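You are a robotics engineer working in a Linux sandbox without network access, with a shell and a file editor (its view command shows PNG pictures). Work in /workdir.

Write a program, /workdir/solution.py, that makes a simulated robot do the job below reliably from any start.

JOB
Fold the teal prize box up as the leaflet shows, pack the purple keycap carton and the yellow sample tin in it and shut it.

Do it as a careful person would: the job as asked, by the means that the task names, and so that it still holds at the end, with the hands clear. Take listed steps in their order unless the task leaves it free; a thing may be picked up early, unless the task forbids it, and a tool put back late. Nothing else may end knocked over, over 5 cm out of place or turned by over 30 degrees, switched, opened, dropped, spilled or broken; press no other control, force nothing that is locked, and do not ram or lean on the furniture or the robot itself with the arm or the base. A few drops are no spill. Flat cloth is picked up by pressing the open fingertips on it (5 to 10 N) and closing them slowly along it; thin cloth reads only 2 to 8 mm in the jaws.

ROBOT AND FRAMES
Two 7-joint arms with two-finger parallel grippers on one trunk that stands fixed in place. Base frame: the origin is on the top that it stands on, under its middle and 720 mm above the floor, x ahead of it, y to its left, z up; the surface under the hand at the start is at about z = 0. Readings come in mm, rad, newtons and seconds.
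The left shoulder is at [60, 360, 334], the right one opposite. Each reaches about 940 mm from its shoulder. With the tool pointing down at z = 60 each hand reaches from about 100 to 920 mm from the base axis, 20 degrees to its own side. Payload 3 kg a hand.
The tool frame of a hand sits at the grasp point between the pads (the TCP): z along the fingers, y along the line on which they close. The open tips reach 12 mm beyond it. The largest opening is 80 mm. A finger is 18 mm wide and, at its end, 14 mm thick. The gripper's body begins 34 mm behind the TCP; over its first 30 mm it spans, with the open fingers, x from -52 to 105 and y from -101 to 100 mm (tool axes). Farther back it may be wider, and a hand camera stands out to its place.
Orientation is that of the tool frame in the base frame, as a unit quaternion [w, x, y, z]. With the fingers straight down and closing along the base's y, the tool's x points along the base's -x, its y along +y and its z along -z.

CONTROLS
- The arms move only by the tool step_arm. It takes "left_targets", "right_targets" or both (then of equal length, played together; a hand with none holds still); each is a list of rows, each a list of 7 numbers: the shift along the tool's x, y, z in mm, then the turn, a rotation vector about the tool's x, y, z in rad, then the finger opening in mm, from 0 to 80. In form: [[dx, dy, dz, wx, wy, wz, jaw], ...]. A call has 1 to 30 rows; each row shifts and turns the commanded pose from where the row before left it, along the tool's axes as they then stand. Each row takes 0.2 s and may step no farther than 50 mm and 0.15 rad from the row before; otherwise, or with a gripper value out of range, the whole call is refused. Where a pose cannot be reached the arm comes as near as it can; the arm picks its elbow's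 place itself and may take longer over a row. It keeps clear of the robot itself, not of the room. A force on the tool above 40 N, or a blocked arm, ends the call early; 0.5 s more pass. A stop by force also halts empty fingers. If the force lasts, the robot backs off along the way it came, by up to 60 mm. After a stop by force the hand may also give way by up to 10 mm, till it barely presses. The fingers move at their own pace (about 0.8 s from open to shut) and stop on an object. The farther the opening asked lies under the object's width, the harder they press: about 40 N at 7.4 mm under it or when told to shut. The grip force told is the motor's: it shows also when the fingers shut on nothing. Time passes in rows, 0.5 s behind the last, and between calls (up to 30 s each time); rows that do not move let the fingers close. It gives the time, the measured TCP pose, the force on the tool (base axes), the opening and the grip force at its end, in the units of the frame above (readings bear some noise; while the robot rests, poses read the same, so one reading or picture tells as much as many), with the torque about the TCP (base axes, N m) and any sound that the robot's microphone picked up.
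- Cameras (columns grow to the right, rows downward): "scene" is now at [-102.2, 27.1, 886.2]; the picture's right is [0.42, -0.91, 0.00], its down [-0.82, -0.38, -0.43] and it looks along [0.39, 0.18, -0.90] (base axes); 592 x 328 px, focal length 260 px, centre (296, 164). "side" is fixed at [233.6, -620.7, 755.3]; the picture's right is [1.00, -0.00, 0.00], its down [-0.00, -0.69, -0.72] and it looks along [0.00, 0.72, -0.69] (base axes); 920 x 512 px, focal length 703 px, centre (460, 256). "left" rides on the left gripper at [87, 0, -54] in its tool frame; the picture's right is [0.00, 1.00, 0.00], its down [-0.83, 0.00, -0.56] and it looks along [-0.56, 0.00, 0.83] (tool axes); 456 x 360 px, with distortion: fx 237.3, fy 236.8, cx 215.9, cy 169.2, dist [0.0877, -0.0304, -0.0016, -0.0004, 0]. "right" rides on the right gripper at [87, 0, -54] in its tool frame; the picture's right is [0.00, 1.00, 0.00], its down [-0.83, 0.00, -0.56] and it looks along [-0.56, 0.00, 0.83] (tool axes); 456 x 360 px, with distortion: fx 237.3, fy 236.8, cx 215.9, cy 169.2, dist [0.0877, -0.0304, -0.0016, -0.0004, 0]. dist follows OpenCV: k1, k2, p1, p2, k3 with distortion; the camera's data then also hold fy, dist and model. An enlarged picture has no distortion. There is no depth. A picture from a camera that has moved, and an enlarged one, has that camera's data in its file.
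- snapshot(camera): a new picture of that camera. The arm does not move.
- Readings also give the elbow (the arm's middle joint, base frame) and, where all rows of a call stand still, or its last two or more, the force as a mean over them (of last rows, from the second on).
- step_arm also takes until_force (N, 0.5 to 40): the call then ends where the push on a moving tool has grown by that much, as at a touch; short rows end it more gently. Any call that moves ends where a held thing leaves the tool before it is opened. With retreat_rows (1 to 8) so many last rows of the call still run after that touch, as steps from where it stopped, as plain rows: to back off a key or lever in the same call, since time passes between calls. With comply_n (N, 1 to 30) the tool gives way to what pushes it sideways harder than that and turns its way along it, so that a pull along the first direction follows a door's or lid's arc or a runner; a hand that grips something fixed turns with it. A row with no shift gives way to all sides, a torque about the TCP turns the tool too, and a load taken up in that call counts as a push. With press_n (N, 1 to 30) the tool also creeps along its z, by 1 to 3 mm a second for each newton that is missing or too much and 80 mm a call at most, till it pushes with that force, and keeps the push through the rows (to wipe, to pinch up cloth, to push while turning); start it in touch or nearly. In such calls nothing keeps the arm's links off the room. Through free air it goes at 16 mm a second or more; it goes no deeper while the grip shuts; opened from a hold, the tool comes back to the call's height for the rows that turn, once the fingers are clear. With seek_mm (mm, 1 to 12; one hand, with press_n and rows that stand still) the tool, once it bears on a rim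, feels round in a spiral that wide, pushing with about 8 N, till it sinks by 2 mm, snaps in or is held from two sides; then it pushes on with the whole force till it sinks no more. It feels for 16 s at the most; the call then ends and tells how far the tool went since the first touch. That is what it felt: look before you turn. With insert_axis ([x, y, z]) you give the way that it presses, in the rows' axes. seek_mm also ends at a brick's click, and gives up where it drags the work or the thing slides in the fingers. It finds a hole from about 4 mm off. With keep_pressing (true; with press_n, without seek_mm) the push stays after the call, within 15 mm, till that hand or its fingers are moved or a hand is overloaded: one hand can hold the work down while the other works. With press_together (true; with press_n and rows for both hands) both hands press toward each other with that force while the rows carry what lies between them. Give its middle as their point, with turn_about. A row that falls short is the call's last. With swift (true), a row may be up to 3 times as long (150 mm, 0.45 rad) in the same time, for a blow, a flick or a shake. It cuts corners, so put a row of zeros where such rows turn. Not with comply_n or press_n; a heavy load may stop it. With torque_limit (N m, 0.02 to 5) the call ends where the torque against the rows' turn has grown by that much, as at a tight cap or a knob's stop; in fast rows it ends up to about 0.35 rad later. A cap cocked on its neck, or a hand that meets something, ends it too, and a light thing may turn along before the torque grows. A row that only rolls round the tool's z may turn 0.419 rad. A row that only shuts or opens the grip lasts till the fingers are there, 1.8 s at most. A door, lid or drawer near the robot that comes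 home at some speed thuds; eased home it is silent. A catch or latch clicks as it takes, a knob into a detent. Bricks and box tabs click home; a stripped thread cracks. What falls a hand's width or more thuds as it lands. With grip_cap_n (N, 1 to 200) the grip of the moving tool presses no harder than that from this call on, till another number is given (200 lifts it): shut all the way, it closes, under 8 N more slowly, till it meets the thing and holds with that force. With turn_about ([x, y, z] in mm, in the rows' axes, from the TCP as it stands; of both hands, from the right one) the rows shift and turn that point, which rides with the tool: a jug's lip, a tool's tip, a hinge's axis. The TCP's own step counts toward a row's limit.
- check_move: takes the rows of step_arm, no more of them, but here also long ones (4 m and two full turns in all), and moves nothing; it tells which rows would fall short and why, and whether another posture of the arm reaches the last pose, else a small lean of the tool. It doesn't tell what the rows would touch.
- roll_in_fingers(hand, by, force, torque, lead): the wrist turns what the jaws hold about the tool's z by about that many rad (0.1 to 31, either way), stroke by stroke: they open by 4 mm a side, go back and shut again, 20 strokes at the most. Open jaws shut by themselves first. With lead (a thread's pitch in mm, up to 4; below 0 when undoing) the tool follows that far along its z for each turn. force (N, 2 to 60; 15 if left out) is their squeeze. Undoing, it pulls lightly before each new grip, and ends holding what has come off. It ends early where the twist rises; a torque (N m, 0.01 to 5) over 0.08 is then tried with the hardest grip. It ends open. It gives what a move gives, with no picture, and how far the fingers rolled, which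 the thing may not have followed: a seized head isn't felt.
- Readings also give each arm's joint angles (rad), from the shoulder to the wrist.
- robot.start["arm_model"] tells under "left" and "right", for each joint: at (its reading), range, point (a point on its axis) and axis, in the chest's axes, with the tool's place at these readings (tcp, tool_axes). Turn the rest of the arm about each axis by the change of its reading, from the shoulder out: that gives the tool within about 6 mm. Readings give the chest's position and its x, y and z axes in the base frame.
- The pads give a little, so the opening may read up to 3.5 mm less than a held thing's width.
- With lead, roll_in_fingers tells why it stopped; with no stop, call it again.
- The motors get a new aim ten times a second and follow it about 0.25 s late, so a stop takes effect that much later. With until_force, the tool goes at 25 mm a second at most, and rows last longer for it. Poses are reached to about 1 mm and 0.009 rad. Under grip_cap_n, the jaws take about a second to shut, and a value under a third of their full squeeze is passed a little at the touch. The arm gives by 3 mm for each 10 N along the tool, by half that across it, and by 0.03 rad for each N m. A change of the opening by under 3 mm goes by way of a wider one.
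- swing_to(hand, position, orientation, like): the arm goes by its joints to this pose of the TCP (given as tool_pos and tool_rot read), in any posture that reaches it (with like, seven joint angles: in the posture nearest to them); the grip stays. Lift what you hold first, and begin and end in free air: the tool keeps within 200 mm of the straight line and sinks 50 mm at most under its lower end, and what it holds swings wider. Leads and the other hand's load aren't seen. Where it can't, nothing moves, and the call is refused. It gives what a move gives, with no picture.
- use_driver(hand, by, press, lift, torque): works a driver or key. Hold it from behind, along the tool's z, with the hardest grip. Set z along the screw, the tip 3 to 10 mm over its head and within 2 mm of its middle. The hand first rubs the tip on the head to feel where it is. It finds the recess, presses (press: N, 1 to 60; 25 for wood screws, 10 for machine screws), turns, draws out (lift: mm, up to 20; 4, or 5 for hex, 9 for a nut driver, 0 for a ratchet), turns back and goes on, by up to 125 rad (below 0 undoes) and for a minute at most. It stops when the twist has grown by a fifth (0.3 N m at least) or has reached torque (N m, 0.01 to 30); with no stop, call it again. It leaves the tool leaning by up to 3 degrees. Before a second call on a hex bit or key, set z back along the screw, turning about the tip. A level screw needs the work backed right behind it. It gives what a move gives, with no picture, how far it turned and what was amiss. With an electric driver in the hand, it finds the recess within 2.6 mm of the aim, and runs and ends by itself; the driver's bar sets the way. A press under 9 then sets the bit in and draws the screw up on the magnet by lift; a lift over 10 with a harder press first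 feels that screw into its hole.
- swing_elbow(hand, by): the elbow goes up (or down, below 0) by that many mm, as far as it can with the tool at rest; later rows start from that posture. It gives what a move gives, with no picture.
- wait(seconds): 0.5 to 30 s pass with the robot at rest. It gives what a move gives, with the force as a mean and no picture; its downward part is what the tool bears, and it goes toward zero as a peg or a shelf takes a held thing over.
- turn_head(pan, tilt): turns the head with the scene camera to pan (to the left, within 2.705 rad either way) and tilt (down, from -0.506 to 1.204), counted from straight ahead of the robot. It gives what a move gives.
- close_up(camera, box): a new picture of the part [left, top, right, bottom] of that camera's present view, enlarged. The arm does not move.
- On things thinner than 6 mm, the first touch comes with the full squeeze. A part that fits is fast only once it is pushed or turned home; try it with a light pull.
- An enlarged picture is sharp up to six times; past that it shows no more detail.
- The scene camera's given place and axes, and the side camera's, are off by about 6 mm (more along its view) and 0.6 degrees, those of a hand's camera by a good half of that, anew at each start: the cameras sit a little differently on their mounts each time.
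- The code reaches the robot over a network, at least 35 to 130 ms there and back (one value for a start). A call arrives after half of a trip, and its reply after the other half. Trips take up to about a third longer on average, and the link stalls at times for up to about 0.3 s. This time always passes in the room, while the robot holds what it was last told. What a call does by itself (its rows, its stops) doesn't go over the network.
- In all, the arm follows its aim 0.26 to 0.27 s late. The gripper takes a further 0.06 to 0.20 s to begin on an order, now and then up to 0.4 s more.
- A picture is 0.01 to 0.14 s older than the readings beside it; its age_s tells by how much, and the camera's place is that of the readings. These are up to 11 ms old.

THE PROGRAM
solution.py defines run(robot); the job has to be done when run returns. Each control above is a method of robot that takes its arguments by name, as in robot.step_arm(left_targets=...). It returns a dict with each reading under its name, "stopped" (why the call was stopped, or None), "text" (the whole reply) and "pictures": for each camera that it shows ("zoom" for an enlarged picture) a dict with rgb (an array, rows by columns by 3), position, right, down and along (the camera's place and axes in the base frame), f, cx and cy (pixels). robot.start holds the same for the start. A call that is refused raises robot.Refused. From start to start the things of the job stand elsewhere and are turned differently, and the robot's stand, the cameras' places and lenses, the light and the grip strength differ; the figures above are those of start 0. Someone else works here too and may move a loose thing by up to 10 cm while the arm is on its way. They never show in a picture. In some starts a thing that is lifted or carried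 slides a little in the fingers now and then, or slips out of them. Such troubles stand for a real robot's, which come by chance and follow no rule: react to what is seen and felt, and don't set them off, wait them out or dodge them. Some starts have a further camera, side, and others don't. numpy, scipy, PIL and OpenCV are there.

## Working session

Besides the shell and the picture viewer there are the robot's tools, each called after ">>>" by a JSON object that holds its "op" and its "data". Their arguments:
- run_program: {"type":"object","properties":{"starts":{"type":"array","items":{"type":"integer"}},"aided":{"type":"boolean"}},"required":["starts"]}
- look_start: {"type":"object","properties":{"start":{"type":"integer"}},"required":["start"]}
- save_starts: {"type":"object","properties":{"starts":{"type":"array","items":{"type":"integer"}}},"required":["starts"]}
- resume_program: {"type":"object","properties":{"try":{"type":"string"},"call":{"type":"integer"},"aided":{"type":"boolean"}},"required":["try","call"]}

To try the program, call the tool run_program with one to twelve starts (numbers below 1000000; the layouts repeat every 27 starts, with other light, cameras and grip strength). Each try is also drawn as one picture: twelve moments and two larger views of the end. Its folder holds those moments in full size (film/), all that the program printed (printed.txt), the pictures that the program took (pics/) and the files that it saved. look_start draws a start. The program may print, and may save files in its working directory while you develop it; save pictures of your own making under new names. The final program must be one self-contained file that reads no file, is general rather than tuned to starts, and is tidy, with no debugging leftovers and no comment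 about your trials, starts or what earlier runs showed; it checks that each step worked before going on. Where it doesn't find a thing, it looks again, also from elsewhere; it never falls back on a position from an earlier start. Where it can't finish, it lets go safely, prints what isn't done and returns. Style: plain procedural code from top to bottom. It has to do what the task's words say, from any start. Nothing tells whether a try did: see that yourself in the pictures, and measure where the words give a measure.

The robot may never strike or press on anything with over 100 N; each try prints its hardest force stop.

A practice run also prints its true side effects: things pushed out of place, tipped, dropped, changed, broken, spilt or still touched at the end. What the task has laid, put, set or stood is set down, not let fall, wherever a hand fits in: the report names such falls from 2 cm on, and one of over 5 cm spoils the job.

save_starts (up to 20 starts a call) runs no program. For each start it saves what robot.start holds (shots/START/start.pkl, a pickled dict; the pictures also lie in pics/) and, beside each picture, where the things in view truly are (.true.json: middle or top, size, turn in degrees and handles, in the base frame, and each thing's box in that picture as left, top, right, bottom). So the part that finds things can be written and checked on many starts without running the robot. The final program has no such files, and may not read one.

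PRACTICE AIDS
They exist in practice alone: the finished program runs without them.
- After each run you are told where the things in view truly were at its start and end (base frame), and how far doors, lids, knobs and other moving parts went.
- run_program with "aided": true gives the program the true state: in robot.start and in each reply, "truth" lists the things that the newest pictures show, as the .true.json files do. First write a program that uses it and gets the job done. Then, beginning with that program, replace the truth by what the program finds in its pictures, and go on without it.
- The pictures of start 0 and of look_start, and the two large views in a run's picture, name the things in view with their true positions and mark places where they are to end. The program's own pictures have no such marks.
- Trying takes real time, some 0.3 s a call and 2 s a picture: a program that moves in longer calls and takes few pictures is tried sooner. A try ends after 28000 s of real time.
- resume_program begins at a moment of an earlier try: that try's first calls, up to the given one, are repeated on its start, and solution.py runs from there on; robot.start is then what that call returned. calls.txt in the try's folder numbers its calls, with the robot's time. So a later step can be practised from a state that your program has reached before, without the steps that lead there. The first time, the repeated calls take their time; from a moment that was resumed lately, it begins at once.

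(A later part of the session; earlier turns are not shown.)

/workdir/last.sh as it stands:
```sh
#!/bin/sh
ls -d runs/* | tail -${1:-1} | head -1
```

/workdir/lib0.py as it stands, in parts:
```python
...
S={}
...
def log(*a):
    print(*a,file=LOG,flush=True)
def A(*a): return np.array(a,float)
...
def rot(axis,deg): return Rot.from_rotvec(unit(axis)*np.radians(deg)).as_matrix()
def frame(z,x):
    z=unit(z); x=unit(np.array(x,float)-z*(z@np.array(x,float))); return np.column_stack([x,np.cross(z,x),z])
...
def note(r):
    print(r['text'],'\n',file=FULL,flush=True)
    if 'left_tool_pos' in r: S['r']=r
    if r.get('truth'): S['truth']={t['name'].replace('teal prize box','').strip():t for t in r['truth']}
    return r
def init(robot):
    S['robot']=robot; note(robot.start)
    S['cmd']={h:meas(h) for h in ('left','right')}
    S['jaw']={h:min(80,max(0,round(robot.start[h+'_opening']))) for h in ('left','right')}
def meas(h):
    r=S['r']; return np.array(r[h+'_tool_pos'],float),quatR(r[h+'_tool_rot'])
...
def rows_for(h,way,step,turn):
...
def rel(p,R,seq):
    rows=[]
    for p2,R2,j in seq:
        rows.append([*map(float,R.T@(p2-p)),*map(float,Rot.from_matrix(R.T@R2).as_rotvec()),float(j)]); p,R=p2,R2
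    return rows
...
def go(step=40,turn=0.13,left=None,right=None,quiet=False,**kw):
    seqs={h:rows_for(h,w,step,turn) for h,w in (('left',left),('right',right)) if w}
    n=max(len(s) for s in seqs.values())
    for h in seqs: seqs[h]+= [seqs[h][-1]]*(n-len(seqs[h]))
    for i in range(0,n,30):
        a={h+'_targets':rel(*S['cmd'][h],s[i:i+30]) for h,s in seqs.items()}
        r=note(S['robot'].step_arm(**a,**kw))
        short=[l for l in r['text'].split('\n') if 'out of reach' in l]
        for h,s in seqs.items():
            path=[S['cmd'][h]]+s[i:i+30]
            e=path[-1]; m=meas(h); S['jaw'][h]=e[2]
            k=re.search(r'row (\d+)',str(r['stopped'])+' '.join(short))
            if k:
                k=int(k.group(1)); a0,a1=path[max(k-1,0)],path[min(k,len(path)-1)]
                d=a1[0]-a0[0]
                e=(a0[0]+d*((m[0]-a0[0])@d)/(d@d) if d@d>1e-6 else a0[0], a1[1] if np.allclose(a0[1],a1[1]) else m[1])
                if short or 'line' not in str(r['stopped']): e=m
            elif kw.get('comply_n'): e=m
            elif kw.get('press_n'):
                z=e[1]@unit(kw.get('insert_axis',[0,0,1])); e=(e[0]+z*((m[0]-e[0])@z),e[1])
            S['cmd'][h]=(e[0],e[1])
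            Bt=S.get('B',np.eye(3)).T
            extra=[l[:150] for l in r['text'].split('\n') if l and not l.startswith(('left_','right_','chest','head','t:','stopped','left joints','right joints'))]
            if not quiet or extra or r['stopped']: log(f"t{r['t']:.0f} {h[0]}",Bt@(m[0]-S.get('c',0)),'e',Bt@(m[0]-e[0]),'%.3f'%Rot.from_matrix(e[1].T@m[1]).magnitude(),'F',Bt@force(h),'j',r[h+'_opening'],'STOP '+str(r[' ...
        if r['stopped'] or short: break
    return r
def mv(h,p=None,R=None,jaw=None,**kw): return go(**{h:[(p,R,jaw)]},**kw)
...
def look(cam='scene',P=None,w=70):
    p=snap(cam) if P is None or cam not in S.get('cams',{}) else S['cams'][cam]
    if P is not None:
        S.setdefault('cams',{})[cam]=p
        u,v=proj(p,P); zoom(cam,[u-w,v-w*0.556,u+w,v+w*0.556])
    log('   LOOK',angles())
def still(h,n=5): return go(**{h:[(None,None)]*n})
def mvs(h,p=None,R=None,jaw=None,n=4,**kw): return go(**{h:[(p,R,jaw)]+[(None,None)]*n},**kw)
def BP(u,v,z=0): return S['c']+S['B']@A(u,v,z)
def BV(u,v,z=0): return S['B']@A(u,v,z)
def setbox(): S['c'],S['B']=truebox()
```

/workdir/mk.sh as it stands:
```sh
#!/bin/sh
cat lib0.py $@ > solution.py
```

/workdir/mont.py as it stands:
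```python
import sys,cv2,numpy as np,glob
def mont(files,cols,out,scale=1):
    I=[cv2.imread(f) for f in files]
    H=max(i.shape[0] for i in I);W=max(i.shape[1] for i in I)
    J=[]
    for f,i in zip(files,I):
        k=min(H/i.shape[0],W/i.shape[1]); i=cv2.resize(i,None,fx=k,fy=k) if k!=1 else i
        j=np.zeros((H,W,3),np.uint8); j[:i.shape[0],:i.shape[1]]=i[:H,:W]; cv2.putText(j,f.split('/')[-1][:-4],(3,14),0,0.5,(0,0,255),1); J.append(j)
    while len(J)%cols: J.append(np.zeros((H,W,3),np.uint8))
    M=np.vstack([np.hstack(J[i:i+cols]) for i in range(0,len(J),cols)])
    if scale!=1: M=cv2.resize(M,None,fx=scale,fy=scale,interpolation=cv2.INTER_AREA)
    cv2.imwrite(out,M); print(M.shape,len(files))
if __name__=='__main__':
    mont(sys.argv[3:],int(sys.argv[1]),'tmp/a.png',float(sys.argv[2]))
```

```bash
cd /workdir; d=$(./last.sh); cut -c1-200 $d/log.txt | head -50
```

```text
t4 l [-200.5  140.8  199.2] e [-0.5  0.8 -0.8] 0.003 F [-0.4 -0.   0.3] j 0.0  
t4 r [ 60.9 200.8 200.1] e [0.9 0.8 0.1] 0.003 F [-0.9 -0.5  0.7] j 0.1  
t6 l [-160.    29.8   17.6] e [-0.  -0.2  0.6] 0.003 F [ 0.4 -0.7 -0.2] j 0.0  
t6 r [69.8 96.9 21.9] e [-0.2  1.9 -0.1] 0.005 F [-1.  -0.  -0.3] j 0.1  
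t8 r [69.7 95.2 17.5] e [-0.3  0.2  0. ] 0.003 F [0.4 0.8 1.1] j 0.1 STOP row 7 (right hand): the force on the tool changed by as much as was asked; 
t10 l [-159.5   29.6   12.3] e [ 0.5 -0.4  0. ] 0.003 F [-0.2  0.1 -0.1] j 0.0 STOP row 10 (left hand): the force on the tool changed by as much as was asked; 
t12 r [69.4 95.3 17. ] e [-0.3  0.3  0.1] 0.008 F [ 7.2 -4.5 27. ] j 0.1  
t15 l [-159.9   29.8   15.6] e [ 0.1 -0.2 -0.7] 0.004 F [ 0.4  0.1 -0.5] j 0.0  
t17 l [-158.5   30.3   12.4] e [1.5 0.3 0.6] 0.003 F [-0.3 -2.1  2.3] j 0.0  
t20 l [-151.5   29.2   12.5] e [-5.9 -0.8  0.7] 0.011 F [-14.6  -4.    8.4] j 0.0  
t24 l [-144.2   28.4   36.6] e [-5.7 -1.6 -1.7] 0.016 F [-17.5  -4.9   3.9] j 0.0  
   LOOK LS=26 RBE=0 box [[196.0, -74.0, 2.0], -90.0, 0]
t25 l [-165.5   29.5   38.5] e [-0.5 -0.5  1.2] 0.004 F [ 0.2  0.  -0.1] j 0.0  
   LOOK LS=7 RBE=1 box [[196.0, -74.0, 2.0], -90.0, 0]
   LOOK LS=7 RBE=1 box [[196.0, -73.0, 2.0], -90.0, 0]
```

```bash
cd /workdir; cat > exp.py <<'E'
def run(robot):
    init(robot); setbox()
    S['cams']={'side':robot.start['pictures']['side'],'scene':robot.start['pictures']['scene']}
    Rr=frame(BV(-0.6,-0.3,-1),BV(1,0,0))
    Rl=frame([0,0,-1],BV(-1,0,0))
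    go(right=[(BP(100,200,160),Rr,0)],left=[(BP(-200,140,200),Rl,0)])
    go(right=[(BP(78,100,22),Rr,0)],left=[(BP(-160,30,17),Rl,0)])
    mv('right',BP(78,100,0),step=1,until_force=3)
    mv('left',BP(-160,30,0),step=0.7,until_force=2)
    z0=S['cmd']['left'][0][2]
    go(right=[(None,None)]*6,press_n=25,keep_pressing=True)
    pre,dz,st=6,-0.5,3
    mvs('left',BP(-160,30,z0+dz),step=1)
    u0=-151.6+pre
    mvs('left',BP(u0,30,z0+dz),step=1.5)
    way=[(BP(u0+53*(1-np.cos(a)),30,z0+dz+53*np.sin(a)),None) for a in np.radians(np.arange(st,46,st))]
    go(left=way+[(None,None)]*3)
    look('scene',BP(-120,20,20),50)
    mvs('left',BP(-122,30,z0+32),step=2)
    look('scene',BP(-120,20,20),50)
    def tip(a,r=38):
        a=np.radians(a); return BP(-89.5-r*np.cos(a)-1.5*np.sin(a)-8.6,30,z0+1.5+r*np.sin(a)-1.5*np.cos(a))
    for u in (-110,-99.6):
        mvs('left',BP(u,30,z0+32),step=3,n=10)
    for A_ in (90,110,130,150,170):
        if A_>90:
            go(left=[(BP(-105,30,z0+25),None)]+[(tip(a),None) for a in range(95,A_+1,5)]+[(None,None)]*8,step=5)
        look('scene',BP(-100,20,20),50)
        if A_>90: go(left=[(tip(a),None) for a in range(A_,94,-10)],step=10,quiet=True)
        mvs('left',BP(-160,30,z0+25),step=10,quiet=True)
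        look('scene',BP(-100,20,20),50)
        if S['truth']['left side']['now']<45:
            mvs('left',BP(-160,30,z0+5),step=10,quiet=True)
            Rt=frame(BV(0.6,0,-1),BV(-1,0,0))
            mvs('left',BP(-160,30,z0+5),Rt,step=10,quiet=True)
            mvs('left',BP(-120,30,z0+5),Rt,step=4)
            mvs('left',BP(-115,30,z0+25),Rl,step=4)
    robot.wait(seconds=20)
    look('scene',BP(-100,20,20),50)
E
./mk.sh exp.py
```

```text
(no output)
```

>>> {"op": "run_program", "data": {"starts": [24], "aided": true}}

```text
start 24: the program ran to its end; ended at 141 s after 58 calls; force stops 2, the hardest at 40 N; side effects: prize box back is still touched; picture: runs/013_start24/film.png
truly, at the start (base frame, mm): teal prize box middle [197.0, -72.0, 2.0], turned -91.0 degrees; purple keycap carton middle [146.0, 222.0, 16.0], turned -114.0 degrees; teal prize box inside top [198.0, -72.0, 3.0], turned -91.0 degrees; yellow sample tin middle [114.0, 147.0, 16.0], turned -114.0 degrees; leaflet middle [620.0, -65.0, 133.0], turned -90.0 degrees; orange t-shirt middle [358.0, 368.0, 28.0]; teal prize box lid flap middle [491.0, -77.0, 2.0], turned to -0.0 degrees (shut 90.0, open 0.0); teal prize box left lid wing middle [403.0, 30.0, 2.0], turned to 0.0 degrees (shut 90.0, open 0.0); teal prize box lid middle [398.0, -75.0, 2.0], turned to 0.0 degrees (shut 90.0, open 0.0); teal prize box left back ear middle [301.0, 42.0, 2.0], turned to 0.0 degrees (shut 90.0, open 0.0); teal prize box right lid wing middle [399.0, -181.0, 2.0], turned to 0.0 degrees (shut 90.0, open 0.0); teal prize box back wall middle [300.0, -74.0, 2.0], turned to 0.0 degrees (shut 90.0, open 0.0); teal prize box right back ear middle [297.0, -189.0, 2.0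], turned to 0.0 degrees (shut 90.0, open 0.0)
truly, at the end (base frame, mm): teal prize box middle [195.0, -97.0, 2.0], turned -85.0 degrees; purple keycap carton middle [146.0, 222.0, 16.0], turned -114.0 degrees; teal prize box inside top [197.0, -97.0, 3.0], turned -85.0 degrees; yellow sample tin middle [114.0, 147.0, 16.0], turned -114.0 degrees; teal prize box right back ear middle [308.0, -204.0, 2.0], turned to 0.8 degrees (shut 90.0, open 0.0); teal prize box left side middle [185.0, 19.0, 3.0], turned to 3.1 degrees (shut 90.0, open 0.0); teal prize box back wall middle [298.0, -88.0, 2.0], turned to 0.0 degrees (shut 90.0, open 0.0); teal prize box left back ear middle [287.0, 27.0, 3.0], turned to 0.8 degrees (shut 90.0, open 0.0); teal prize box right side middle [205.0, -213.0, 2.0], turned to 0.9 degrees (shut 90.0, open 0.0); teal prize box right lid wing middle [408.0, -184.0, 2.0], turned to 1.2 degrees (shut 90.0, open 0.0); teal prize box lid middle [396.0, -79.0, 2.0], turned to 0.0 degrees (shut 90.0, open 0.0); teal prize box left front ear middle [83.0, 9.0, 3.0], turned to 0.1 degrees (shut 90.0, open 0.0); teal prize box left lid wing middle [389.0, 26.0, 2.0], turned to 0.0 degrees (shut 90.0, open 0.0); prizes board middle [119.0, 190.0, 4.0], turned -114.0 degrees; teal prize box front wall middle [92.0, -106.0, 2.0], turned to 0.0 degrees (shut 90.0, open 0.0); teal prize box right front ear middle [103.0, -222.0, 2.0], turned to 0.0 degrees (shut 90.0, open 0.0)
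truly, parts that move: teal prize box lid flap turns from 90 (shut) to 0 (open) degrees: -0 at the start, -0 to -0 on the way, -0 at the end; teal prize box left lid wing turns from 90 (shut) to 0 (open) degrees: 0 at the start, 0 to 0 on the way, 0 at the end; teal prize box lid turns from 90 (shut) to 0 (open) degrees: 0 at the start, 0 to 0.1 on the way, 0 at the end; teal prize box left back ear turns from 90 (shut) to 0 (open) degrees: 0 at the start, 0 to 0.9 on the way, 0.8 at the end; teal prize box right lid wing turns from 90 (shut) to 0 (open) degrees: 0 at the start, 0 to 1.4 on the way, 1.2 at the end; teal prize box back wall turns from 90 (shut) to 0 (open) degrees: 0 at the start, 0 to 0 on the way, 0 at the end; teal prize box right back ear turns from 90 (shut) to 0 (open) degrees: 0 at the start, 0 to 0.9 on the way, 0.8 at the end; teal prize box left side turns from 90 (shut) to 0 (open) degrees: -0 at the start, -0 to 3.1 on the way, 3.1 at the end
```

```bash
cd /workdir; d=$(./last.sh); cut -c1-250 $d/log.txt | tail -n +8 | head -60
```

```text
t12 l [-159.    29.    12.2] e [ 1.  -1.   0.4] 0.003 F [-1.   0.1  4. ] j 0.0  
t14 l [-153.9   28.6   12.4] e [0. 0. 0.] 0.000 F [-0.4 -2.6 -1.2] j 0.2 STOP row 6 (left hand): the force on the tool passed its limit at 40 N (the rea ['stops so far: 1, the hardest at 40 N']
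t18 l [-131.1   31.1   48.9] e [-1.   1.1 -0.4] 0.003 F [-0.2 -0.3  0.1] j 0.0  ['stops so far: 1, the hardest at 40 N']
   LOOK LS=3 RBE=1 RLW=1 RS=1 box [[197.0, -81.0, 2.0], -89.0, 0]
t20 l [-121.7   30.8   43.6] e [ 0.3  0.8 -0.7] 0.003 F [ 0.7 -0.6  0.8] j 0.0  ['stops so far: 1, the hardest at 40 N']
   LOOK LS=3 RBE=1 RLW=1 RS=1 box [[197.0, -81.0, 2.0], -89.0, 0]
t24 l [-110.6   31.6   44.8] e [-0.6  1.6  0.5] 0.003 F [-0.4 -0.3  1.5] j 0.0  ['stops so far: 1, the hardest at 40 N']
t27 l [-99.2  31.2  44.7] e [0.4 1.2 0.4] 0.003 F [-0.   0.2 -0.6] j 0.0  ['stops so far: 1, the hardest at 40 N']
   LOOK LS=3 RBE=1 RLW=1 RS=1 box [[197.0, -81.0, 2.0], -89.0, 0]
t30 l [-158.6   30.7   38.1] e [1.4 0.7 0.8] 0.003 F [-0.1 -0.8 -0.6] j 0.0  ['stops so far: 1, the hardest at 40 N']
   LOOK LS=3 RBE=1 RLW=1 RS=1 box [[196.0, -81.0, 2.0], -89.0, 0]
t32 l [-158.5   31.1   17.8] e [1.5 1.1 0.5] 0.003 F [-0.8 -0.   0.5] j 0.0  ['stops so far: 1, the hardest at 40 N']
t36 l [-159.8   31.1   17.6] e [0.2 1.1 0.3] 0.005 F [ 0.6 -0.5 -0.2] j 0.0  ['stops so far: 1, the hardest at 40 N']
t40 l [-120.1   31.    18. ] e [-0.1  1.   0.7] 0.007 F [-2.1 -0.1  3. ] j 0.0  ['stops so far: 1, the hardest at 40 N']
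t42 l [-115.2   31.6   36.7] e [-0.2  1.6 -0.6] 0.009 F [-0.2 -0.2 -0.5] j 0.0  ['stops so far: 1, the hardest at 40 N']
t46 l [-85.8  31.4  49.3] e [ 0.8  1.4 -0.7] 0.009 F [-0.1 -0.8 -0.1] j 0.0  ['stops so far: 1, the hardest at 40 N']
   LOOK LBE=1 LS=3 RBE=1 RLW=1 RS=1 box [[196.0, -85.0, 2.0], -88.0, 0]
t47 l [-91.7  31.1  50.6] e [ 1.3  1.1 -0.9] 0.009 F [-0.1  1.  -0.2] j 0.0  ['stops so far: 1, the hardest at 40 N']
t50 l [-158.7   30.9   38.1] e [1.3 0.9 0.8] 0.009 F [ 0.2 -0.1  0.4] j 0.0  ['stops so far: 1, the hardest at 40 N']
   LOOK LBE=1 LS=3 RBE=1 RLW=1 RS=1 box [[196.0, -85.0, 2.0], -88.0, 0]
t52 l [-159.3   30.6   17.2] e [ 0.7  0.6 -0.1] 0.009 F [-0.5  0.5  0.2] j 0.0  ['stops so far: 1, the hardest at 40 N']
t54 l [-159.8   30.7   16.7] e [ 0.2  0.7 -0.6] 0.006 F [-0.1  0.6  0.5] j 0.0  ['stops so far: 1, the hardest at 40 N']
t58 l [-120.2   30.3   18.1] e [-0.2  0.3  0.8] 0.004 F [-3.5 -0.6  4.2] j 0.0  ['stops so far: 1, the hardest at 40 N']
t60 l [-114.8   31.9   36. ] e [ 0.2  1.9 -1.3] 0.004 F [-0.3 -0.1  0.1] j 0.0  ['stops so far: 1, the hardest at 40 N']
t65 l [-74.8  30.5  42.6] e [-0.   0.5 -1.3] 0.004 F [ 0.1  0.2 -0.1] j 0.0  ['stops so far: 1, the hardest at 40 N']
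   LOOK LBE=1 LS=3 RBE=1 RLW=1 RS=1 box [[196.0, -90.0, 2.0], -87.0, 0]
t66 l [-93.3  31.1  50.4] e [-0.3  1.1 -1.1] 0.006 F [-0.1  0.2  0.3] j 0.0  ['stops so far: 1, the hardest at 40 N']
t69 l [-160.7   29.8   36.4] e [-0.7 -0.2 -0.9] 0.004 F [-0.1  0.3  0.6] j 0.0  ['stops so far: 1, the hardest at 40 N']
   LOOK LBE=1 LS=3 RBE=1 RLW=1 RS=1 box [[196.0, -90.0, 2.0], -87.0, 0]
t71 l [-160.6   29.7   16.8] e [-0.6 -0.3 -0.5] 0.004 F [-0.2 -0.6 -0.1] j 0.0  ['stops so far: 1, the hardest at 40 N']
t73 l [-159.4   30.4   16.5] e [ 0.6  0.4 -0.8] 0.004 F [0. 0. 0.] j 0.0  ['stops so far: 1, the hardest at 40 N']
t77 l [-122.7   31.    17.1] e [-2.7  1.  -0.2] 0.005 F [-9.4 -3.1  4.1] j 0.0  ['stops so far: 1, the hardest at 40 N']
t79 l [-115.7   32.3   35. ] e [-0.7  2.3 -2.3] 0.006 F [-0.6 -0.3  0. ] j 0.0  ['stops so far: 1, the hardest at 40 N']
t85 l [-65.9  30.9  31.3] e [-0.   0.9 -2.8] 0.006 F [ 0.3 -0.3 -0.1] j 0.0  ['stops so far: 1, the hardest at 40 N']
   LOOK LBE=1 LS=3 RBE=1 RLW=1 RS=1 box [[196.0, -94.0, 2.0], -86.0, 0]
t87 l [-93.3  31.2  49.2] e [-0.3  1.2 -2.3] 0.007 F [-0.2  0.2 -0.1] j 0.0  ['stops so far: 1, the hardest at 40 N']
t90 l [-160.5   29.4   37.4] e [-0.5 -0.6  0.1] 0.004 F [0.8 0.1 0. ] j 0.0  ['stops so far: 1, the hardest at 40 N']
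   LOOK LBE=1 LS=3 RBE=1 RLW=1 RS=1 box [[195.0, -94.0, 2.0], -86.0, 0]
t92 l [-160.3   30.6   17.5] e [-0.3  0.6  0.2] 0.006 F [-0.4  0.6 -0.9] j 0.0  ['stops so far: 1, the hardest at 40 N']
t94 l [-159.4   30.3   15.7] e [ 0.6  0.3 -1.6] 0.005 F [1.  1.  0.5] j 0.0  ['stops so far: 1, the hardest at 40 N']
t95 l [-149.1   31.4   15.4] e [0. 0. 0.] 0.000 F [-0.3  0.2 -0.2] j 0.0 STOP row 5 (left hand): the force on the tool passed its limit at 40 N (the rea ['stops so far: 2, the hardest at 40 N']
t99 l [-115.2   29.8   37.5] e [-0.2 -0.2  0.2] 0.007 F [-0.   0.2 -0.3] j 0.0  ['stops so far: 2, the hardest at 40 N']
t105 l [-60.6  30.2  21.7] e [ 0.3  0.2 -0.2] 0.007 F [ 0.  -0.2 -0.5] j 0.0  ['stops so far: 2, the hardest at 40 N']
   LOOK LBE=1 LS=3 RBE=1 RLW=1 RS=1 box [[195.0, -94.0, 2.0], -86.0, 0]
t108 l [-92.6  30.2  51.2] e [ 0.3  0.2 -0.3] 0.006 F [ 0.3  0.2 -0.1] j 0.0  ['stops so far: 2, the hardest at 40 N']
t110 l [-160.6   30.5   36.9] e [-0.6  0.5 -0.4] 0.007 F [-0.1 -1.  -0.5] j 0.0  ['stops so far: 2, the hardest at 40 N']
   LOOK LBE=1 LS=3 RBE=1 RLW=1 RS=1 box [[195.0, -94.0, 2.0], -86.0, 0]
t112 l [-160.7   29.5   15.8] e [-0.7 -0.5 -1.5] 0.007 F [-0.2 -0.2 -0.6] j 0.0  ['stops so far: 2, the hardest at 40 N']
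t114 l [-160.2   29.5   17.7] e [-0.2 -0.5  0.4] 0.008 F [ 0.3  0.3 -1. ] j 0.0  ['stops so far: 2, the hardest at 40 N']
t118 l [-121.8   30.5   17. ] e [-1.8  0.5 -0.3] 0.008 F [-4.6 -0.3  0.9] j 0.0  ['stops so far: 2, the hardest at 40 N']
t120 l [-115.5   30.7   35.5] e [-0.5  0.7 -1.8] 0.008 F [-0.1  0.1  0.4] j 0.0  ['stops so far: 2, the hardest at 40 N']
   LOOK LBE=1 LS=3 RBE=1 RLW=1 RS=1 box [[195.0, -97.0, 2.0], -85.0, 0]
```

```bash
cd /workdir; sed -i "s/'stopped','left joints'/'stopped','stops so','left joints'/; s/'j',r\[h+'_opening'\],/'j',r[h+'_opening'],r[h+'_grip_force'],/" lib0.py; cat > exp.py <<'E'
def run(robot):
    init(robot); setbox()
    S['cams']={'side':robot.start['pictures']['side'],'scene':robot.start['pictures']['scene']}
    h='left'
    R0=rot(BV(0,1,0),-2)@frame([0,0,-1],BV(0,-1,0))
    go(right=[(A(450,-400,250),None,0)],left=[(BP(-150,140,200),R0,76)])
    mv(h,BP(-109,40,19))
    mv(h,BP(-109,40,5),step=0.7,until_force=2)
    go(left=[(None,None)]*5,press_n=15); log(S['r']['left_wrist_torque'])
    look('side',BP(-109,40,20),70)
    go(left=[(None,None,62)]*8,press_n=15,grip_cap_n=10); log(S['r']['left_wrist_torque'])
    look('side',BP(-109,40,20),70)
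    j=S['r']['left_opening']
    p,R=S['cmd'][h]
    piv=p+R[:,2]*12+BV(1,0,0)*(j/2+12)
    for a0,a1 in ((0,6),(6,14),(14,22),(22,30)):
        p,R=S['cmd'][h]
        way=[]
        for a in np.arange(2,a1-a0+1,2):
            Q=rot(BV(0,1,0),a); way.append((piv+Q@(p-piv),Q@R,40))
        go(left=way,press_n=15); log(S['r']['left_wrist_torque'])
        look('side',BP(-109,40,20),70)
    go(left=[(None,None,80)]*5)
    look('side',BP(-109,40,20),70)
E
./mk.sh exp.py
```

```text
(no output)
```

>>> {"op": "run_program", "data": {"starts": [24], "aided": true}}

```text
start 24: the program ran to its end; ended at 27 s after 17 calls; force stops 0; side effects: prize box is still touched; picture: runs/014_start24/film.png
truly, at the start (base frame, mm): teal prize box middle [197.0, -72.0, 2.0], turned -91.0 degrees; purple keycap carton middle [146.0, 222.0, 16.0], turned -114.0 degrees; teal prize box inside top [198.0, -72.0, 3.0], turned -91.0 degrees; yellow sample tin middle [114.0, 147.0, 16.0], turned -114.0 degrees; leaflet middle [620.0, -65.0, 133.0], turned -90.0 degrees; orange t-shirt middle [358.0, 368.0, 28.0]; teal prize box lid flap middle [491.0, -77.0, 2.0], turned to -0.0 degrees (shut 90.0, open 0.0); teal prize box left lid wing middle [403.0, 30.0, 2.0], turned to 0.0 degrees (shut 90.0, open 0.0); teal prize box lid middle [398.0, -75.0, 2.0], turned to 0.0 degrees (shut 90.0, open 0.0); teal prize box left back ear middle [301.0, 42.0, 2.0], turned to 0.0 degrees (shut 90.0, open 0.0); teal prize box right lid wing middle [399.0, -181.0, 2.0], turned to 0.0 degrees (shut 90.0, open 0.0); teal prize box back wall middle [300.0, -74.0, 2.0], turned to 0.0 degrees (shut 90.0, open 0.0); teal prize box right back ear middle [297.0, -189.0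, 2.0], turned to 0.0 degrees (shut 90.0, open 0.0)
truly, at the end (base frame, mm): teal prize box middle [198.0, -81.0, 2.0], turned -91.0 degrees; purple keycap carton middle [146.0, 222.0, 16.0], turned -114.0 degrees; teal prize box inside top [200.0, -81.0, 3.0], turned -91.0 degrees; yellow sample tin middle [114.0, 147.0, 16.0], turned -114.0 degrees; teal prize box left side middle [201.0, 35.0, 3.0], turned to 4.2 degrees (shut 90.0, open 0.0); teal prize box left back ear middle [303.0, 32.0, 3.0], turned to 0.1 degrees (shut 90.0, open 0.0); teal prize box back wall middle [302.0, -84.0, 2.0], turned to 0.1 degrees (shut 90.0, open 0.0); teal prize box left front ear middle [98.0, 37.0, 4.0], turned to 0.3 degrees (shut 90.0, open 0.0); teal prize box left lid wing middle [405.0, 19.0, 2.0], turned to 0.0 degrees (shut 90.0, open 0.0); teal prize box front wall middle [95.0, -79.0, 2.0], turned to 0.6 degrees (shut 90.0, open 0.0); teal prize box lid middle [400.0, -86.0, 2.0], turned to -0.1 degrees (shut 90.0, open 0.0); teal prize box wall top middle [65.0, -79.0, 2.0], turned to -0.1 degrees (shut 90.0, open 0.0); prizes board middle [119.0, 190.0, 4.0], turned -114.0 degrees; teal prize box right side middle [196.0, -198.0, 2.0], turned to 0.3 degrees (shut 90.0, open 0.0); teal prize box inner wall middle [36.0, -78.0, 2.0], turned to -0.0 degrees (shut 90.0, open 0.0); teal prize box right back ear middle [298.0, -200.0, 2.0], turned to 0.3 degrees (shut 90.0, open 0.0)
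truly, parts that move: teal prize box lid flap turns from 90 (shut) to 0 (open) degrees: -0 at the start, -0 to -0 on the way, -0 at the end; teal prize box left lid wing turns from 90 (shut) to 0 (open) degrees: 0 at the start, 0 to 0 on the way, 0 at the end; teal prize box lid turns from 90 (shut) to 0 (open) degrees: 0 at the start, -0.1 to 0 on the way, -0.1 at the end; teal prize box left back ear turns from 90 (shut) to 0 (open) degrees: 0 at the start, 0 to 0.1 on the way, 0.1 at the end; teal prize box right lid wing turns from 90 (shut) to 0 (open) degrees: 0 at the start, 0 to 0 on the way, 0 at the end; teal prize box back wall turns from 90 (shut) to 0 (open) degrees: 0 at the start, 0 to 0.1 on the way, 0.1 at the end; teal prize box right back ear turns from 90 (shut) to 0 (open) degrees: 0 at the start, 0 to 0.3 on the way, 0.3 at the end; teal prize box left side turns from 90 (shut) to 0 (open) degrees: -0 at the start, -0 to 15.7 on the way, 4.2 at the end
```

```bash
cd /workdir; d=$(./last.sh); cut -c1-250 $d/log.txt | tail -n +3 | head -60;  python3 mont.py 3 0.55 $d/pics/*zoom.png
```

```text
t6 l [-109.    39.3   19.3] e [-0.  -0.7  0.3] 0.004 F [ 0.5 -0.7 -0.2] j 75.9 0.0  
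t8 l [-109.5   40.6   14.1] e [-0.5  0.6  0. ] 0.005 F [-1.1 -0.3 -0.8] j 75.9 0.0 STOP row 10 (left hand): the force on the tool changed by as much as was asked; 
t10 l [-109.5   40.6   13.9] e [-0.5  0.6 -0. ] 0.005 F [-2.7 -1.  14.6] j 75.9 0.0  
[0.19, 0.04, -0.01]
   LOOK  box [[197.0, -72.0, 2.0], -91.0, 0]
t17 l [-110.6   40.5   13.9] e [-1.6  0.5 -0.1] 0.005 F [-5.6 -0.7 11.4] j 70.0 7.9  
[0.0, 0.06, 0.0]
   LOOK  box [[197.0, -69.0, 2.0], -91.0, 0]
t18 l [-107.6   40.6   17.5] e [-0.   0.6  0. ] 0.014 F [-1.1 -1.2  4.3] j 66.6 6.3  
[-0.26, 0.07, 0.04]
   LOOK LS=7 box [[196.0, -72.0, 2.0], -91.0, 0]
t20 l [-104.7   40.9   21.4] e [ 0.7  0.9 -0.1] 0.030 F [-6.7 -0.7 18.6] j 63.8 9.3  
[-0.9, 0.09, -0.05]
   LOOK LS=16 box [[197.0, -74.0, 2.0], -91.0, 0]
t23 l [-99.2  41.5  24.7] e [ 3.6  1.5 -1.3] 0.024 F [ 3.3 -0.1 11.3] j 41.1 0.1  
[-0.44, 0.04, 0.0]
   LOOK LS=4 box [[197.0, -66.0, 2.0], -92.0, 0]
t24 l [-96.6  41.3  27.6] e [ 3.5  1.3 -1.9] 0.025 F [ 5.5 -1.2 15.3] j 39.7 0.0  
[-0.49, 0.03, -0.01]
   LOOK LS=4 box [[197.0, -65.0, 2.0], -92.0, 0]
t27 l [-95.9  42.7  34.5] e [4.3 2.7 5. ] 0.054 F [-6.9  0.6 18.4] j 77.7 0.1  
   LOOK FW=1 LS=4 box [[198.0, -81.0, 2.0], -91.0, 0]
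(845, 1518, 3) 7
```

View /workdir/tmp/a.png

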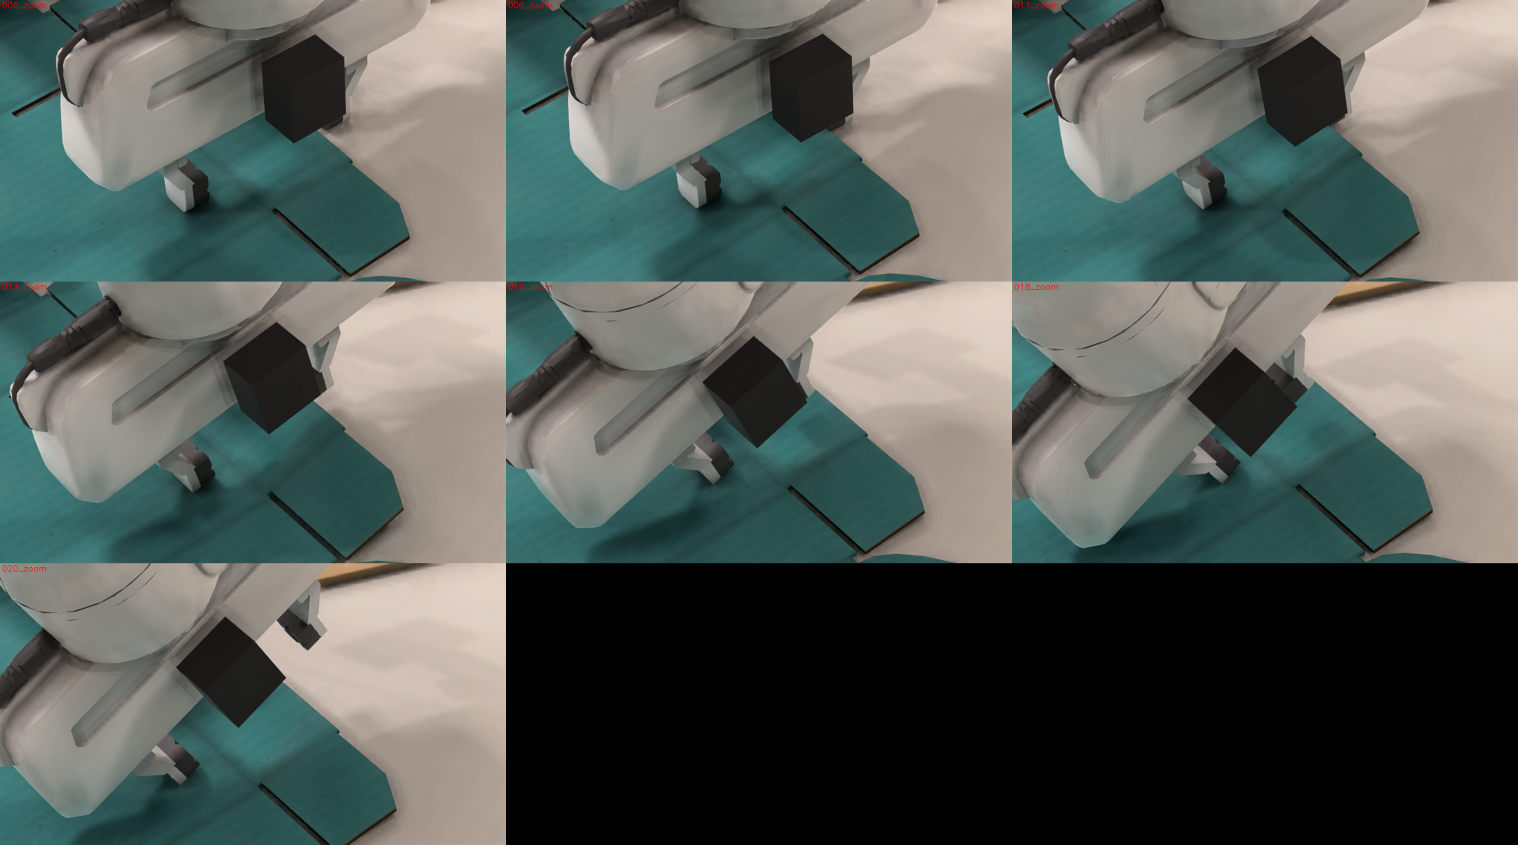

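```bash
cd /workdir; cat > exp.py <<'E'
def run(robot):
    init(robot); setbox()
    S['cams']={'side':robot.start['pictures']['side'],'scene':robot.start['pictures']['scene']}
    Rr=frame(BV(-0.6,-0.3,-1),BV(1,0,0))
    Rl=frame([0,0,-1],BV(-1,0,0))
    go(right=[(BP(100,200,160),Rr,0)],left=[(BP(-200,140,200),Rl,0)],quiet=True)
    go(right=[(BP(68,90,22),Rr,0)],left=[(BP(-157,50,17),Rl,0)],quiet=True)
    mv('right',BP(68,90,0),step=1,until_force=3)
    mv('left',BP(-157,50,0),step=0.7,until_force=2)
    z0=S['cmd']['left'][0][2]
    go(right=[(None,None)]*6,press_n=25,keep_pressing=True)
    pre,dz,st=6,0,3
    u0=-151.6+pre
    mvs('left',BP(u0,50,z0+dz),step=1,press_n=2)
    way=[(BP(u0+53*(1-np.cos(a)),50,z0+dz+53*np.sin(a)),None) for a in np.radians(np.arange(st,46,st))]
    go(left=way+[(None,None)]*3)
    look('scene',BP(-120,20,20),50)
    if S['truth']['left side']['now']<25: return
    mvs('left',BP(-122,50,z0+32),step=2)
    look('scene',BP(-120,20,20),50)
    setbox()
    def tip(a,r=38):
        a=np.radians(a); return BP(-89.5-r*np.cos(a)-1.5*np.sin(a)-8.6,40,z0+1.5+r*np.sin(a)-1.5*np.cos(a))
    for u in (-110,-99.6):
        mvs('left',BP(u,40,z0+32),step=3,n=20)
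    for A_ in (90,110,130,150,170):
        if A_>90:
            go(left=[(BP(-105,40,z0+25),None)]+[(tip(a),None) for a in range(95,A_+1,5)],step=5,quiet=True); still('left',15)
        look('scene',BP(-100,20,20),50)
        if A_>90: go(left=[(tip(a),None) for a in range(A_,94,-10)],step=10,quiet=True)
        mvs('left',BP(-160,40,z0+15),step=10,quiet=True)
        look('scene',BP(-100,20,20),50)
        if S['truth']['left side']['now']<45:
            Rt=frame(BV(0.6,0,-1),BV(-1,0,0))
            mvs('left',BP(-160,40,z0+6),Rt,step=10,quiet=True)
            mvs('left',BP(-120,40,z0+6),Rt,step=4)
            mvs('left',BP(-115,40,z0+25),Rl,step=4,quiet=True)
    robot.wait(seconds=20)
    look('scene',BP(-100,20,20),50)
E
./mk.sh exp.py
```

```text
(no output)
```

>>> {"op": "run_program", "data": {"starts": [24], "aided": true}}

```text
start 24: the program ran to its end; ended at 119 s after 44 calls; force stops 3, the hardest at 51 N; side effects: prize box back is still touched; picture: runs/015_start24/film.png
truly, at the start (base frame, mm): teal prize box middle [197.0, -72.0, 2.0], turned -91.0 degrees; purple keycap carton middle [146.0, 222.0, 16.0], turned -114.0 degrees; teal prize box inside top [198.0, -72.0, 3.0], turned -91.0 degrees; yellow sample tin middle [114.0, 147.0, 16.0], turned -114.0 degrees; leaflet middle [620.0, -65.0, 133.0], turned -90.0 degrees; orange t-shirt middle [358.0, 368.0, 28.0]; teal prize box lid flap middle [491.0, -77.0, 2.0], turned to -0.0 degrees (shut 90.0, open 0.0); teal prize box left lid wing middle [403.0, 30.0, 2.0], turned to 0.0 degrees (shut 90.0, open 0.0); teal prize box lid middle [398.0, -75.0, 2.0], turned to 0.0 degrees (shut 90.0, open 0.0); teal prize box left back ear middle [301.0,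 42.0, 2.0], turned to 0.0 degrees (shut 90.0, open 0.0); teal prize box right lid wing middle [399.0, -181.0, 2.0], turned to 0.0 degrees (shut 90.0, open 0.0); teal prize box back wall middle [300.0, -74.0, 2.0], turned to 0.0 degrees (shut 90.0, open 0.0); teal prize box right back ear middle [297.0, -189.0, 2.0], turned to 0.0 degrees (shut 90.0, open 0.0)
truly, at the end (base frame, mm): teal prize box middle [192.0, -83.0, 2.0], turned -87.0 degrees; purple keycap carton middle [146.0, 222.0, 16.0], turned -114.0 degrees; teal prize box inside top [194.0, -83.0, 3.0], turned -87.0 degrees; yellow sample tin middle [114.0, 147.0, 16.0], turned -114.0 degrees; teal prize box right back ear middle [301.0, -193.0, 3.0], turned to 1.0 degrees (shut 90.0, open 0.0); teal prize box back wall middle [296.0, -77.0, 2.0], turned to 0.0 degrees (shut 90.0, open 0.0); teal prize box left back ear middle [290.0, 16.0, 28.0], turned to -0.7 degrees (shut 90.0, open 0.0); teal prize box left side middle [187.0, 10.0, 28.0], turned to 83.2 degrees (shut 90.0, open 0.0); teal prize box right side middle [199.0, -199.0, 2.0], turned to 1.2 degrees (shut 90.0, open 0.0); teal prize box right lid wing middle [403.0, -176.0, 2.0], turned to 1.3 degrees (shut 90.0, open 0.0); teal prize box lid middle [393.0, -71.0, 2.0], turned to 0.0 degrees (shut 90.0, open 0.0); prizes board middle [119.0, 190.0, 4.0], turned -114.0 degrees; teal prize box left lid wing middle [391.0, 34.0, 2.0], turned to 0.0 degrees (shut 90.0, open 0.0); teal prize box left front ear middle [85.0, 4.0, 28.0], turned to -0.6 degrees (shut 90.0, open 0.0); teal prize box right front ear middle [97.0, -204.0, 2.0], turned to -0.0 degrees (shut 90.0, open 0.0); teal prize box front wall middle [89.0, -88.0, 2.0],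 turned to 0.0 degrees (shut 90.0, open 0.0)
truly, parts that move: teal prize box lid flap turns from 90 (shut) to 0 (open) degrees: -0 at the start, -0 to -0 on the way, -0 at the end; teal prize box left lid wing turns from 90 (shut) to 0 (open) degrees: 0 at the start, 0 to 0 on the way, 0 at the end; teal prize box lid turns from 90 (shut) to 0 (open) degrees: 0 at the start, 0 to 1.2 on the way, 0 at the end; teal prize box left back ear turns from 90 (shut) to 0 (open) degrees: 0 at the start, -12.9 to 0 on the way, -0.7 at the end; teal prize box right lid wing turns from 90 (shut) to 0 (open) degrees: 0 at the start, 0 to 2.8 on the way, 1.3 at the end; teal prize box back wall turns from 90 (shut) to 0 (open) degrees: 0 at the start, 0 to 1 on the way, 0 at the end; teal prize box right back ear turns from 90 (shut) to 0 (open) degrees: 0 at the start, 0 to 1.1 on the way, 1 at the end; teal prize box right side turns from 90 (shut) to 0 (open) degrees: -0 at the start, -0 to 4.6 on the way, 1.2 at the end
```

```bash
cd /workdir; d=$(./last.sh); cut -c1-250 $d/log.txt | tail -n +3 | head -60
```

```text
t11 r [65.1 89.8 18.1] e [-0.9  0.7  0.3] 0.016 F [11.   0.2 25. ] j 0.1 24.6  
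t15 l [-151.9   47.6   12.5] e [-6.3 -2.4  0. ] 0.017 F [-19.1  -2.5   2.5] j 0.0 24.1  
t19 l [-133.6   48.    53.2] e [-3.5 -2.   3.4] 0.012 F [-14.9  -2.2  12.4] j 0.0 24.4  
   LOOK LS=49 box [[196.0, -72.0, 2.0], -90.0, 0]
t20 l [-131.3   47.9   53.3] e [0. 0. 0.] 0.000 F [ 0.3 -0.8 -0.2] j 0.0 0.0 STOP row 5 (left hand): the force on the tool passed its limit at 51 N (the rea 
   LOOK LS=23 box [[196.0, -73.0, 2.0], -90.0, 0]
t27 l [-110.6   40.2   45.6] e [-0.6  0.2  1.3] 0.002 F [-0.  -0.8 -0.3] j 0.0 0.0  
t32 l [-99.7  40.6  44.3] e [-0.1  0.6  0. ] 0.002 F [-0.1 -0.3  0.3] j 0.0 0.0  
   LOOK LS=23 box [[196.0, -73.0, 2.0], -90.0, 0]
   LOOK LS=19 box [[196.0, -73.0, 2.0], -90.0, 0]
t43 l [-121.6   40.1   17.7] e [-1.6  0.1 -0.6] 0.005 F [-3.3 -1.1  0.3] j 0.0 0.0  
t51 l [-88.8  40.1  49.2] e [-2.3  0.1 -0.8] 0.004 F [-6.7 -1.1 -1.5] j 0.0 0.1  
   LOOK LS=103 L=1 RLW=3 RS=4 box [[194.0, -78.0, 9.0], -88.0, 5]
   LOOK LS=57 RBE=1 RLW=1 RS=1 box [[194.0, -78.0, 2.0], -89.0, 0]
t64 l [-76.5  40.1  43.9] e [-1.7  0.1  0. ] 0.004 F [-3.8 -1.6  0. ] j 0.0 0.1  
   LOOK LS=123 RBE=1 RLW=1 RS=1 box [[193.0, -79.0, 2.0], -88.0, 0]
   LOOK LS=70 RBE=1 RLW=1 RS=1 box [[193.0, -79.0, 2.0], -88.0, 0]
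t78 l [-66.7  41.3  36.6] e [-0.8  1.3  2.5] 0.009 F [-3.3 -0.7  8.6] j 0.0 0.1  
   LOOK LBE=-12 LFE=-12 LS=142 RBE=1 RLW=1 RS=1 box [[193.0, -80.0, 2.0], -87.0, 0]
   LOOK LBE=-1 LFE=-1 LS=82 RBE=1 RLW=1 RS=1 box [[193.0, -80.0, 2.0], -87.0, 0]
t90 l [-65.9  42.2  37.3] e [0. 0. 0.] 0.000 F [-3.3 -0.6  6.9] j 0.0 0.1 STOP row 30 (left hand): the force on the tool passed its limit at 42 N (the re 
t94 l [-65.9  42.2  37.3] e [0. 0. 0.] 0.000 F [-3.3 -2.   7.2] j 0.0 0.0  
   LOOK LBE=-9 LFE=-9 LS=140 RBE=1 RLW=1 RS=1 box [[193.0, -82.0, 2.0], -87.0, 0]
t95 l [-64.   42.3  36.3] e [0. 0. 0.] 0.000 F [-3.5 -0.5  6.6] j 0.0 0.0 STOP row 3 (left hand): the force on the tool passed its limit at 48 N (the rea 
   LOOK LBE=-1 LFE=-1 LS=83 RBE=1 RLW=1 RS=1 box [[192.0, -83.0, 2.0], -87.0, 0]
   LOOK LBE=-1 LFE=-1 LS=83 RBE=1 RLW=1 RS=1 box [[192.0, -83.0, 2.0], -87.0, 0]
```

```bash
cd /workdir
cat > exp.py <<'E'
def run(robot):
    init(robot)
    rec=[]
    def q(h): return S['r'][h+'_joint angles']
    def step(h,p,R,tag='',**kw):
        a=dict(h=h,q0=q(h),p0=S['cmd'][h][0].tolist(),R0=S['cmd'][h][1].tolist(),p1=list(map(float,p)),R1=R.tolist(),tag=tag,**kw)
        r=mv(h,p,R,**kw); a['q1']=q(h); a['short']='out of reach' in r['text']; rec.append(a); log('     ',tag,q(h))
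    D=frame([0,0,-1],[-1,0,0])
    def Y(a): return rot([0,0,1],a)@D
    h='right'
    mv('left',[300,600,330])
    step(h,[400,-50,200],D)
    for like in ([1.2,0.6,-0.7,2.3,0.7,0.8,0.2],[0.2,0.6,0.7,2.3,-0.7,0.8,1.0]):
        r=note(robot.swing_to(hand=h,position=[400,-50,150],orientation=[0,0,1,0],like=like)); S['cmd'][h]=(A(400,-50,150),D); log('swing',r['t'],q(h),meas(h)[0])
        for k in range(3): step(h,[400,-50,150],D,'still')
        for k in range(2):
            step(h,[400,-50,100],D,'down',step=5); step(h,[400,-50,150],D,'up',step=5)
        step(h,[300,100,100],D); step(h,[300,100,100],Y(90)); step(h,[400,-50,150],D)
    for p,R in (([330,-300,100],D),([290,-300,70],D),([260,-300,70],D),([230,-300,70],D),([230,-300,70],Y(60)),([330,-200,70],Y(60)),([330,-200,200],D),([250,0,100],D),([150,100,100],Y(90)),([100,150,100],Y(90))):
        step(h,p,R,step=15)
    step(h,[300,0,100],D)
    def probe(tag,p,R):
        rows=rel(*S['cmd'][h],rows_for(h,p,10,0.1))
        rows=rel(*S['cmd'][h],rows_for(h,p,400,3))
        r=robot.check_move(**{h+'_targets':rows}); log(tag,r['text'].replace('\n',' | ')[:420], [k for k in r])
    probe('pole',[([0,0,100],D)],D)
    probe('pole180',[([300,0,100],Y(170)),([0,0,100],Y(170))],D)
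    probe('base',[([300,200,100],Y(90)),([60,360,100],Y(90))],D)
    json.dump(rec,open('rec.json','w'))
E
./mk.sh exp.py
```

```text
(no output)
```

>>> {"op": "run_program", "data": {"starts": [11]}}

```text
start 11: the program ran to its end; ended at 79 s after 38 calls; force stops 0; side effects: none; picture: runs/016_start11/film.png
truly, at the start (base frame, mm): teal prize box middle [103.0, 153.0, 2.0], turned 26.0 degrees; purple keycap carton middle [461.0, -51.0, 16.0], turned 85.0 degrees; teal prize box inside top [103.0, 155.0, 3.0], turned 26.0 degrees; yellow sample tin middle [468.0, 31.0, 16.0], turned 85.0 degrees; prizes board middle [477.0, -12.0, 4.0], turned 85.0 degrees; orange t-shirt middle [361.0, -301.0, 28.0]
truly, at the end (base frame, mm): teal prize box middle [103.0, 153.0, 2.0], turned 26.0 degrees; purple keycap carton middle [461.0, -51.0, 16.0], turned 85.0 degrees; teal prize box inside top [103.0, 155.0, 3.0], turned 26.0 degrees; yellow sample tin middle [468.0, 31.0, 16.0], turned 85.0 degrees; teal prize box right front ear middle [252.0, 111.0, 2.0], turned to -0.0 degrees (shut 90.0, open 0.0); teal prize box inner wall middle [174.0, 7.0, 2.0], turned to 0.0 degrees (shut 90.0, open 0.0); teal prize box wall top middle [161.0, 33.0, 2.0], turned to 0.0 degrees (shut 90.0, open 0.0); teal prize box front wall middle [148.0, 60.0, 2.0], turned to -0.0 degrees (shut 90.0, open 0.0); prizes board middle [477.0, -12.0, 4.0], turned 85.0 degrees; teal prize box right side middle [208.0, 204.0, 2.0], turned to -0.0 degrees (shut 90.0, open 0.0); teal prize box left front ear middle [43.0, 11.0, 2.0], turned to -0.0 degrees (shut 90.0, open 0.0); orange t-shirt middle [371.0, -265.0, 28.0]; teal prize box left side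 middle [-1.0, 103.0, 2.0], turned to -0.0 degrees (shut 90.0, open 0.0); teal prize box right back ear middle [163.0, 296.0, 2.0], turned to 0.0 degrees (shut 90.0, open 0.0); teal prize box back wall middle [59.0, 246.0, 2.0], turned to 0.0 degrees (shut 90.0, open 0.0); teal prize box left back ear middle [-46.0, 195.0, 2.0], turned to 0.0 degrees (shut 90.0, open 0.0)
truly, parts that move: teal prize box right lid wing turns from 90 (shut) to 0 (open) degrees: 0 at the start, 0 to 0 on the way, 0 at the end; teal prize box right front ear turns from 90 (shut) to 0 (open) degrees: -0 at the start, -0 to -0 on the way, -0 at the end; teal prize box inner wall turns from 90 (shut) to 0 (open) degrees: 0 at the start, 0 to 0 on the way, 0 at the end; teal prize box wall top turns from 90 (shut) to 0 (open) degrees: 0 at the start, 0 to 0 on the way, 0 at the end; teal prize box front wall turns from 90 (shut) to 0 (open) degrees: -0 at the start, -0 to -0 on the way, -0 at the end; teal prize box right side turns from 90 (shut) to 0 (open) degrees: -0 at the start, -0 to -0 on the way, -0 at the end; teal prize box left front ear turns from 90 (shut) to 0 (open) degrees: -0 at the start, -0 to -0 on the way, -0 at the end; teal prize box right back ear turns from 90 (shut) to 0 (open) degrees: 0 at the start, 0 to 0 on the way, 0 at the end
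```

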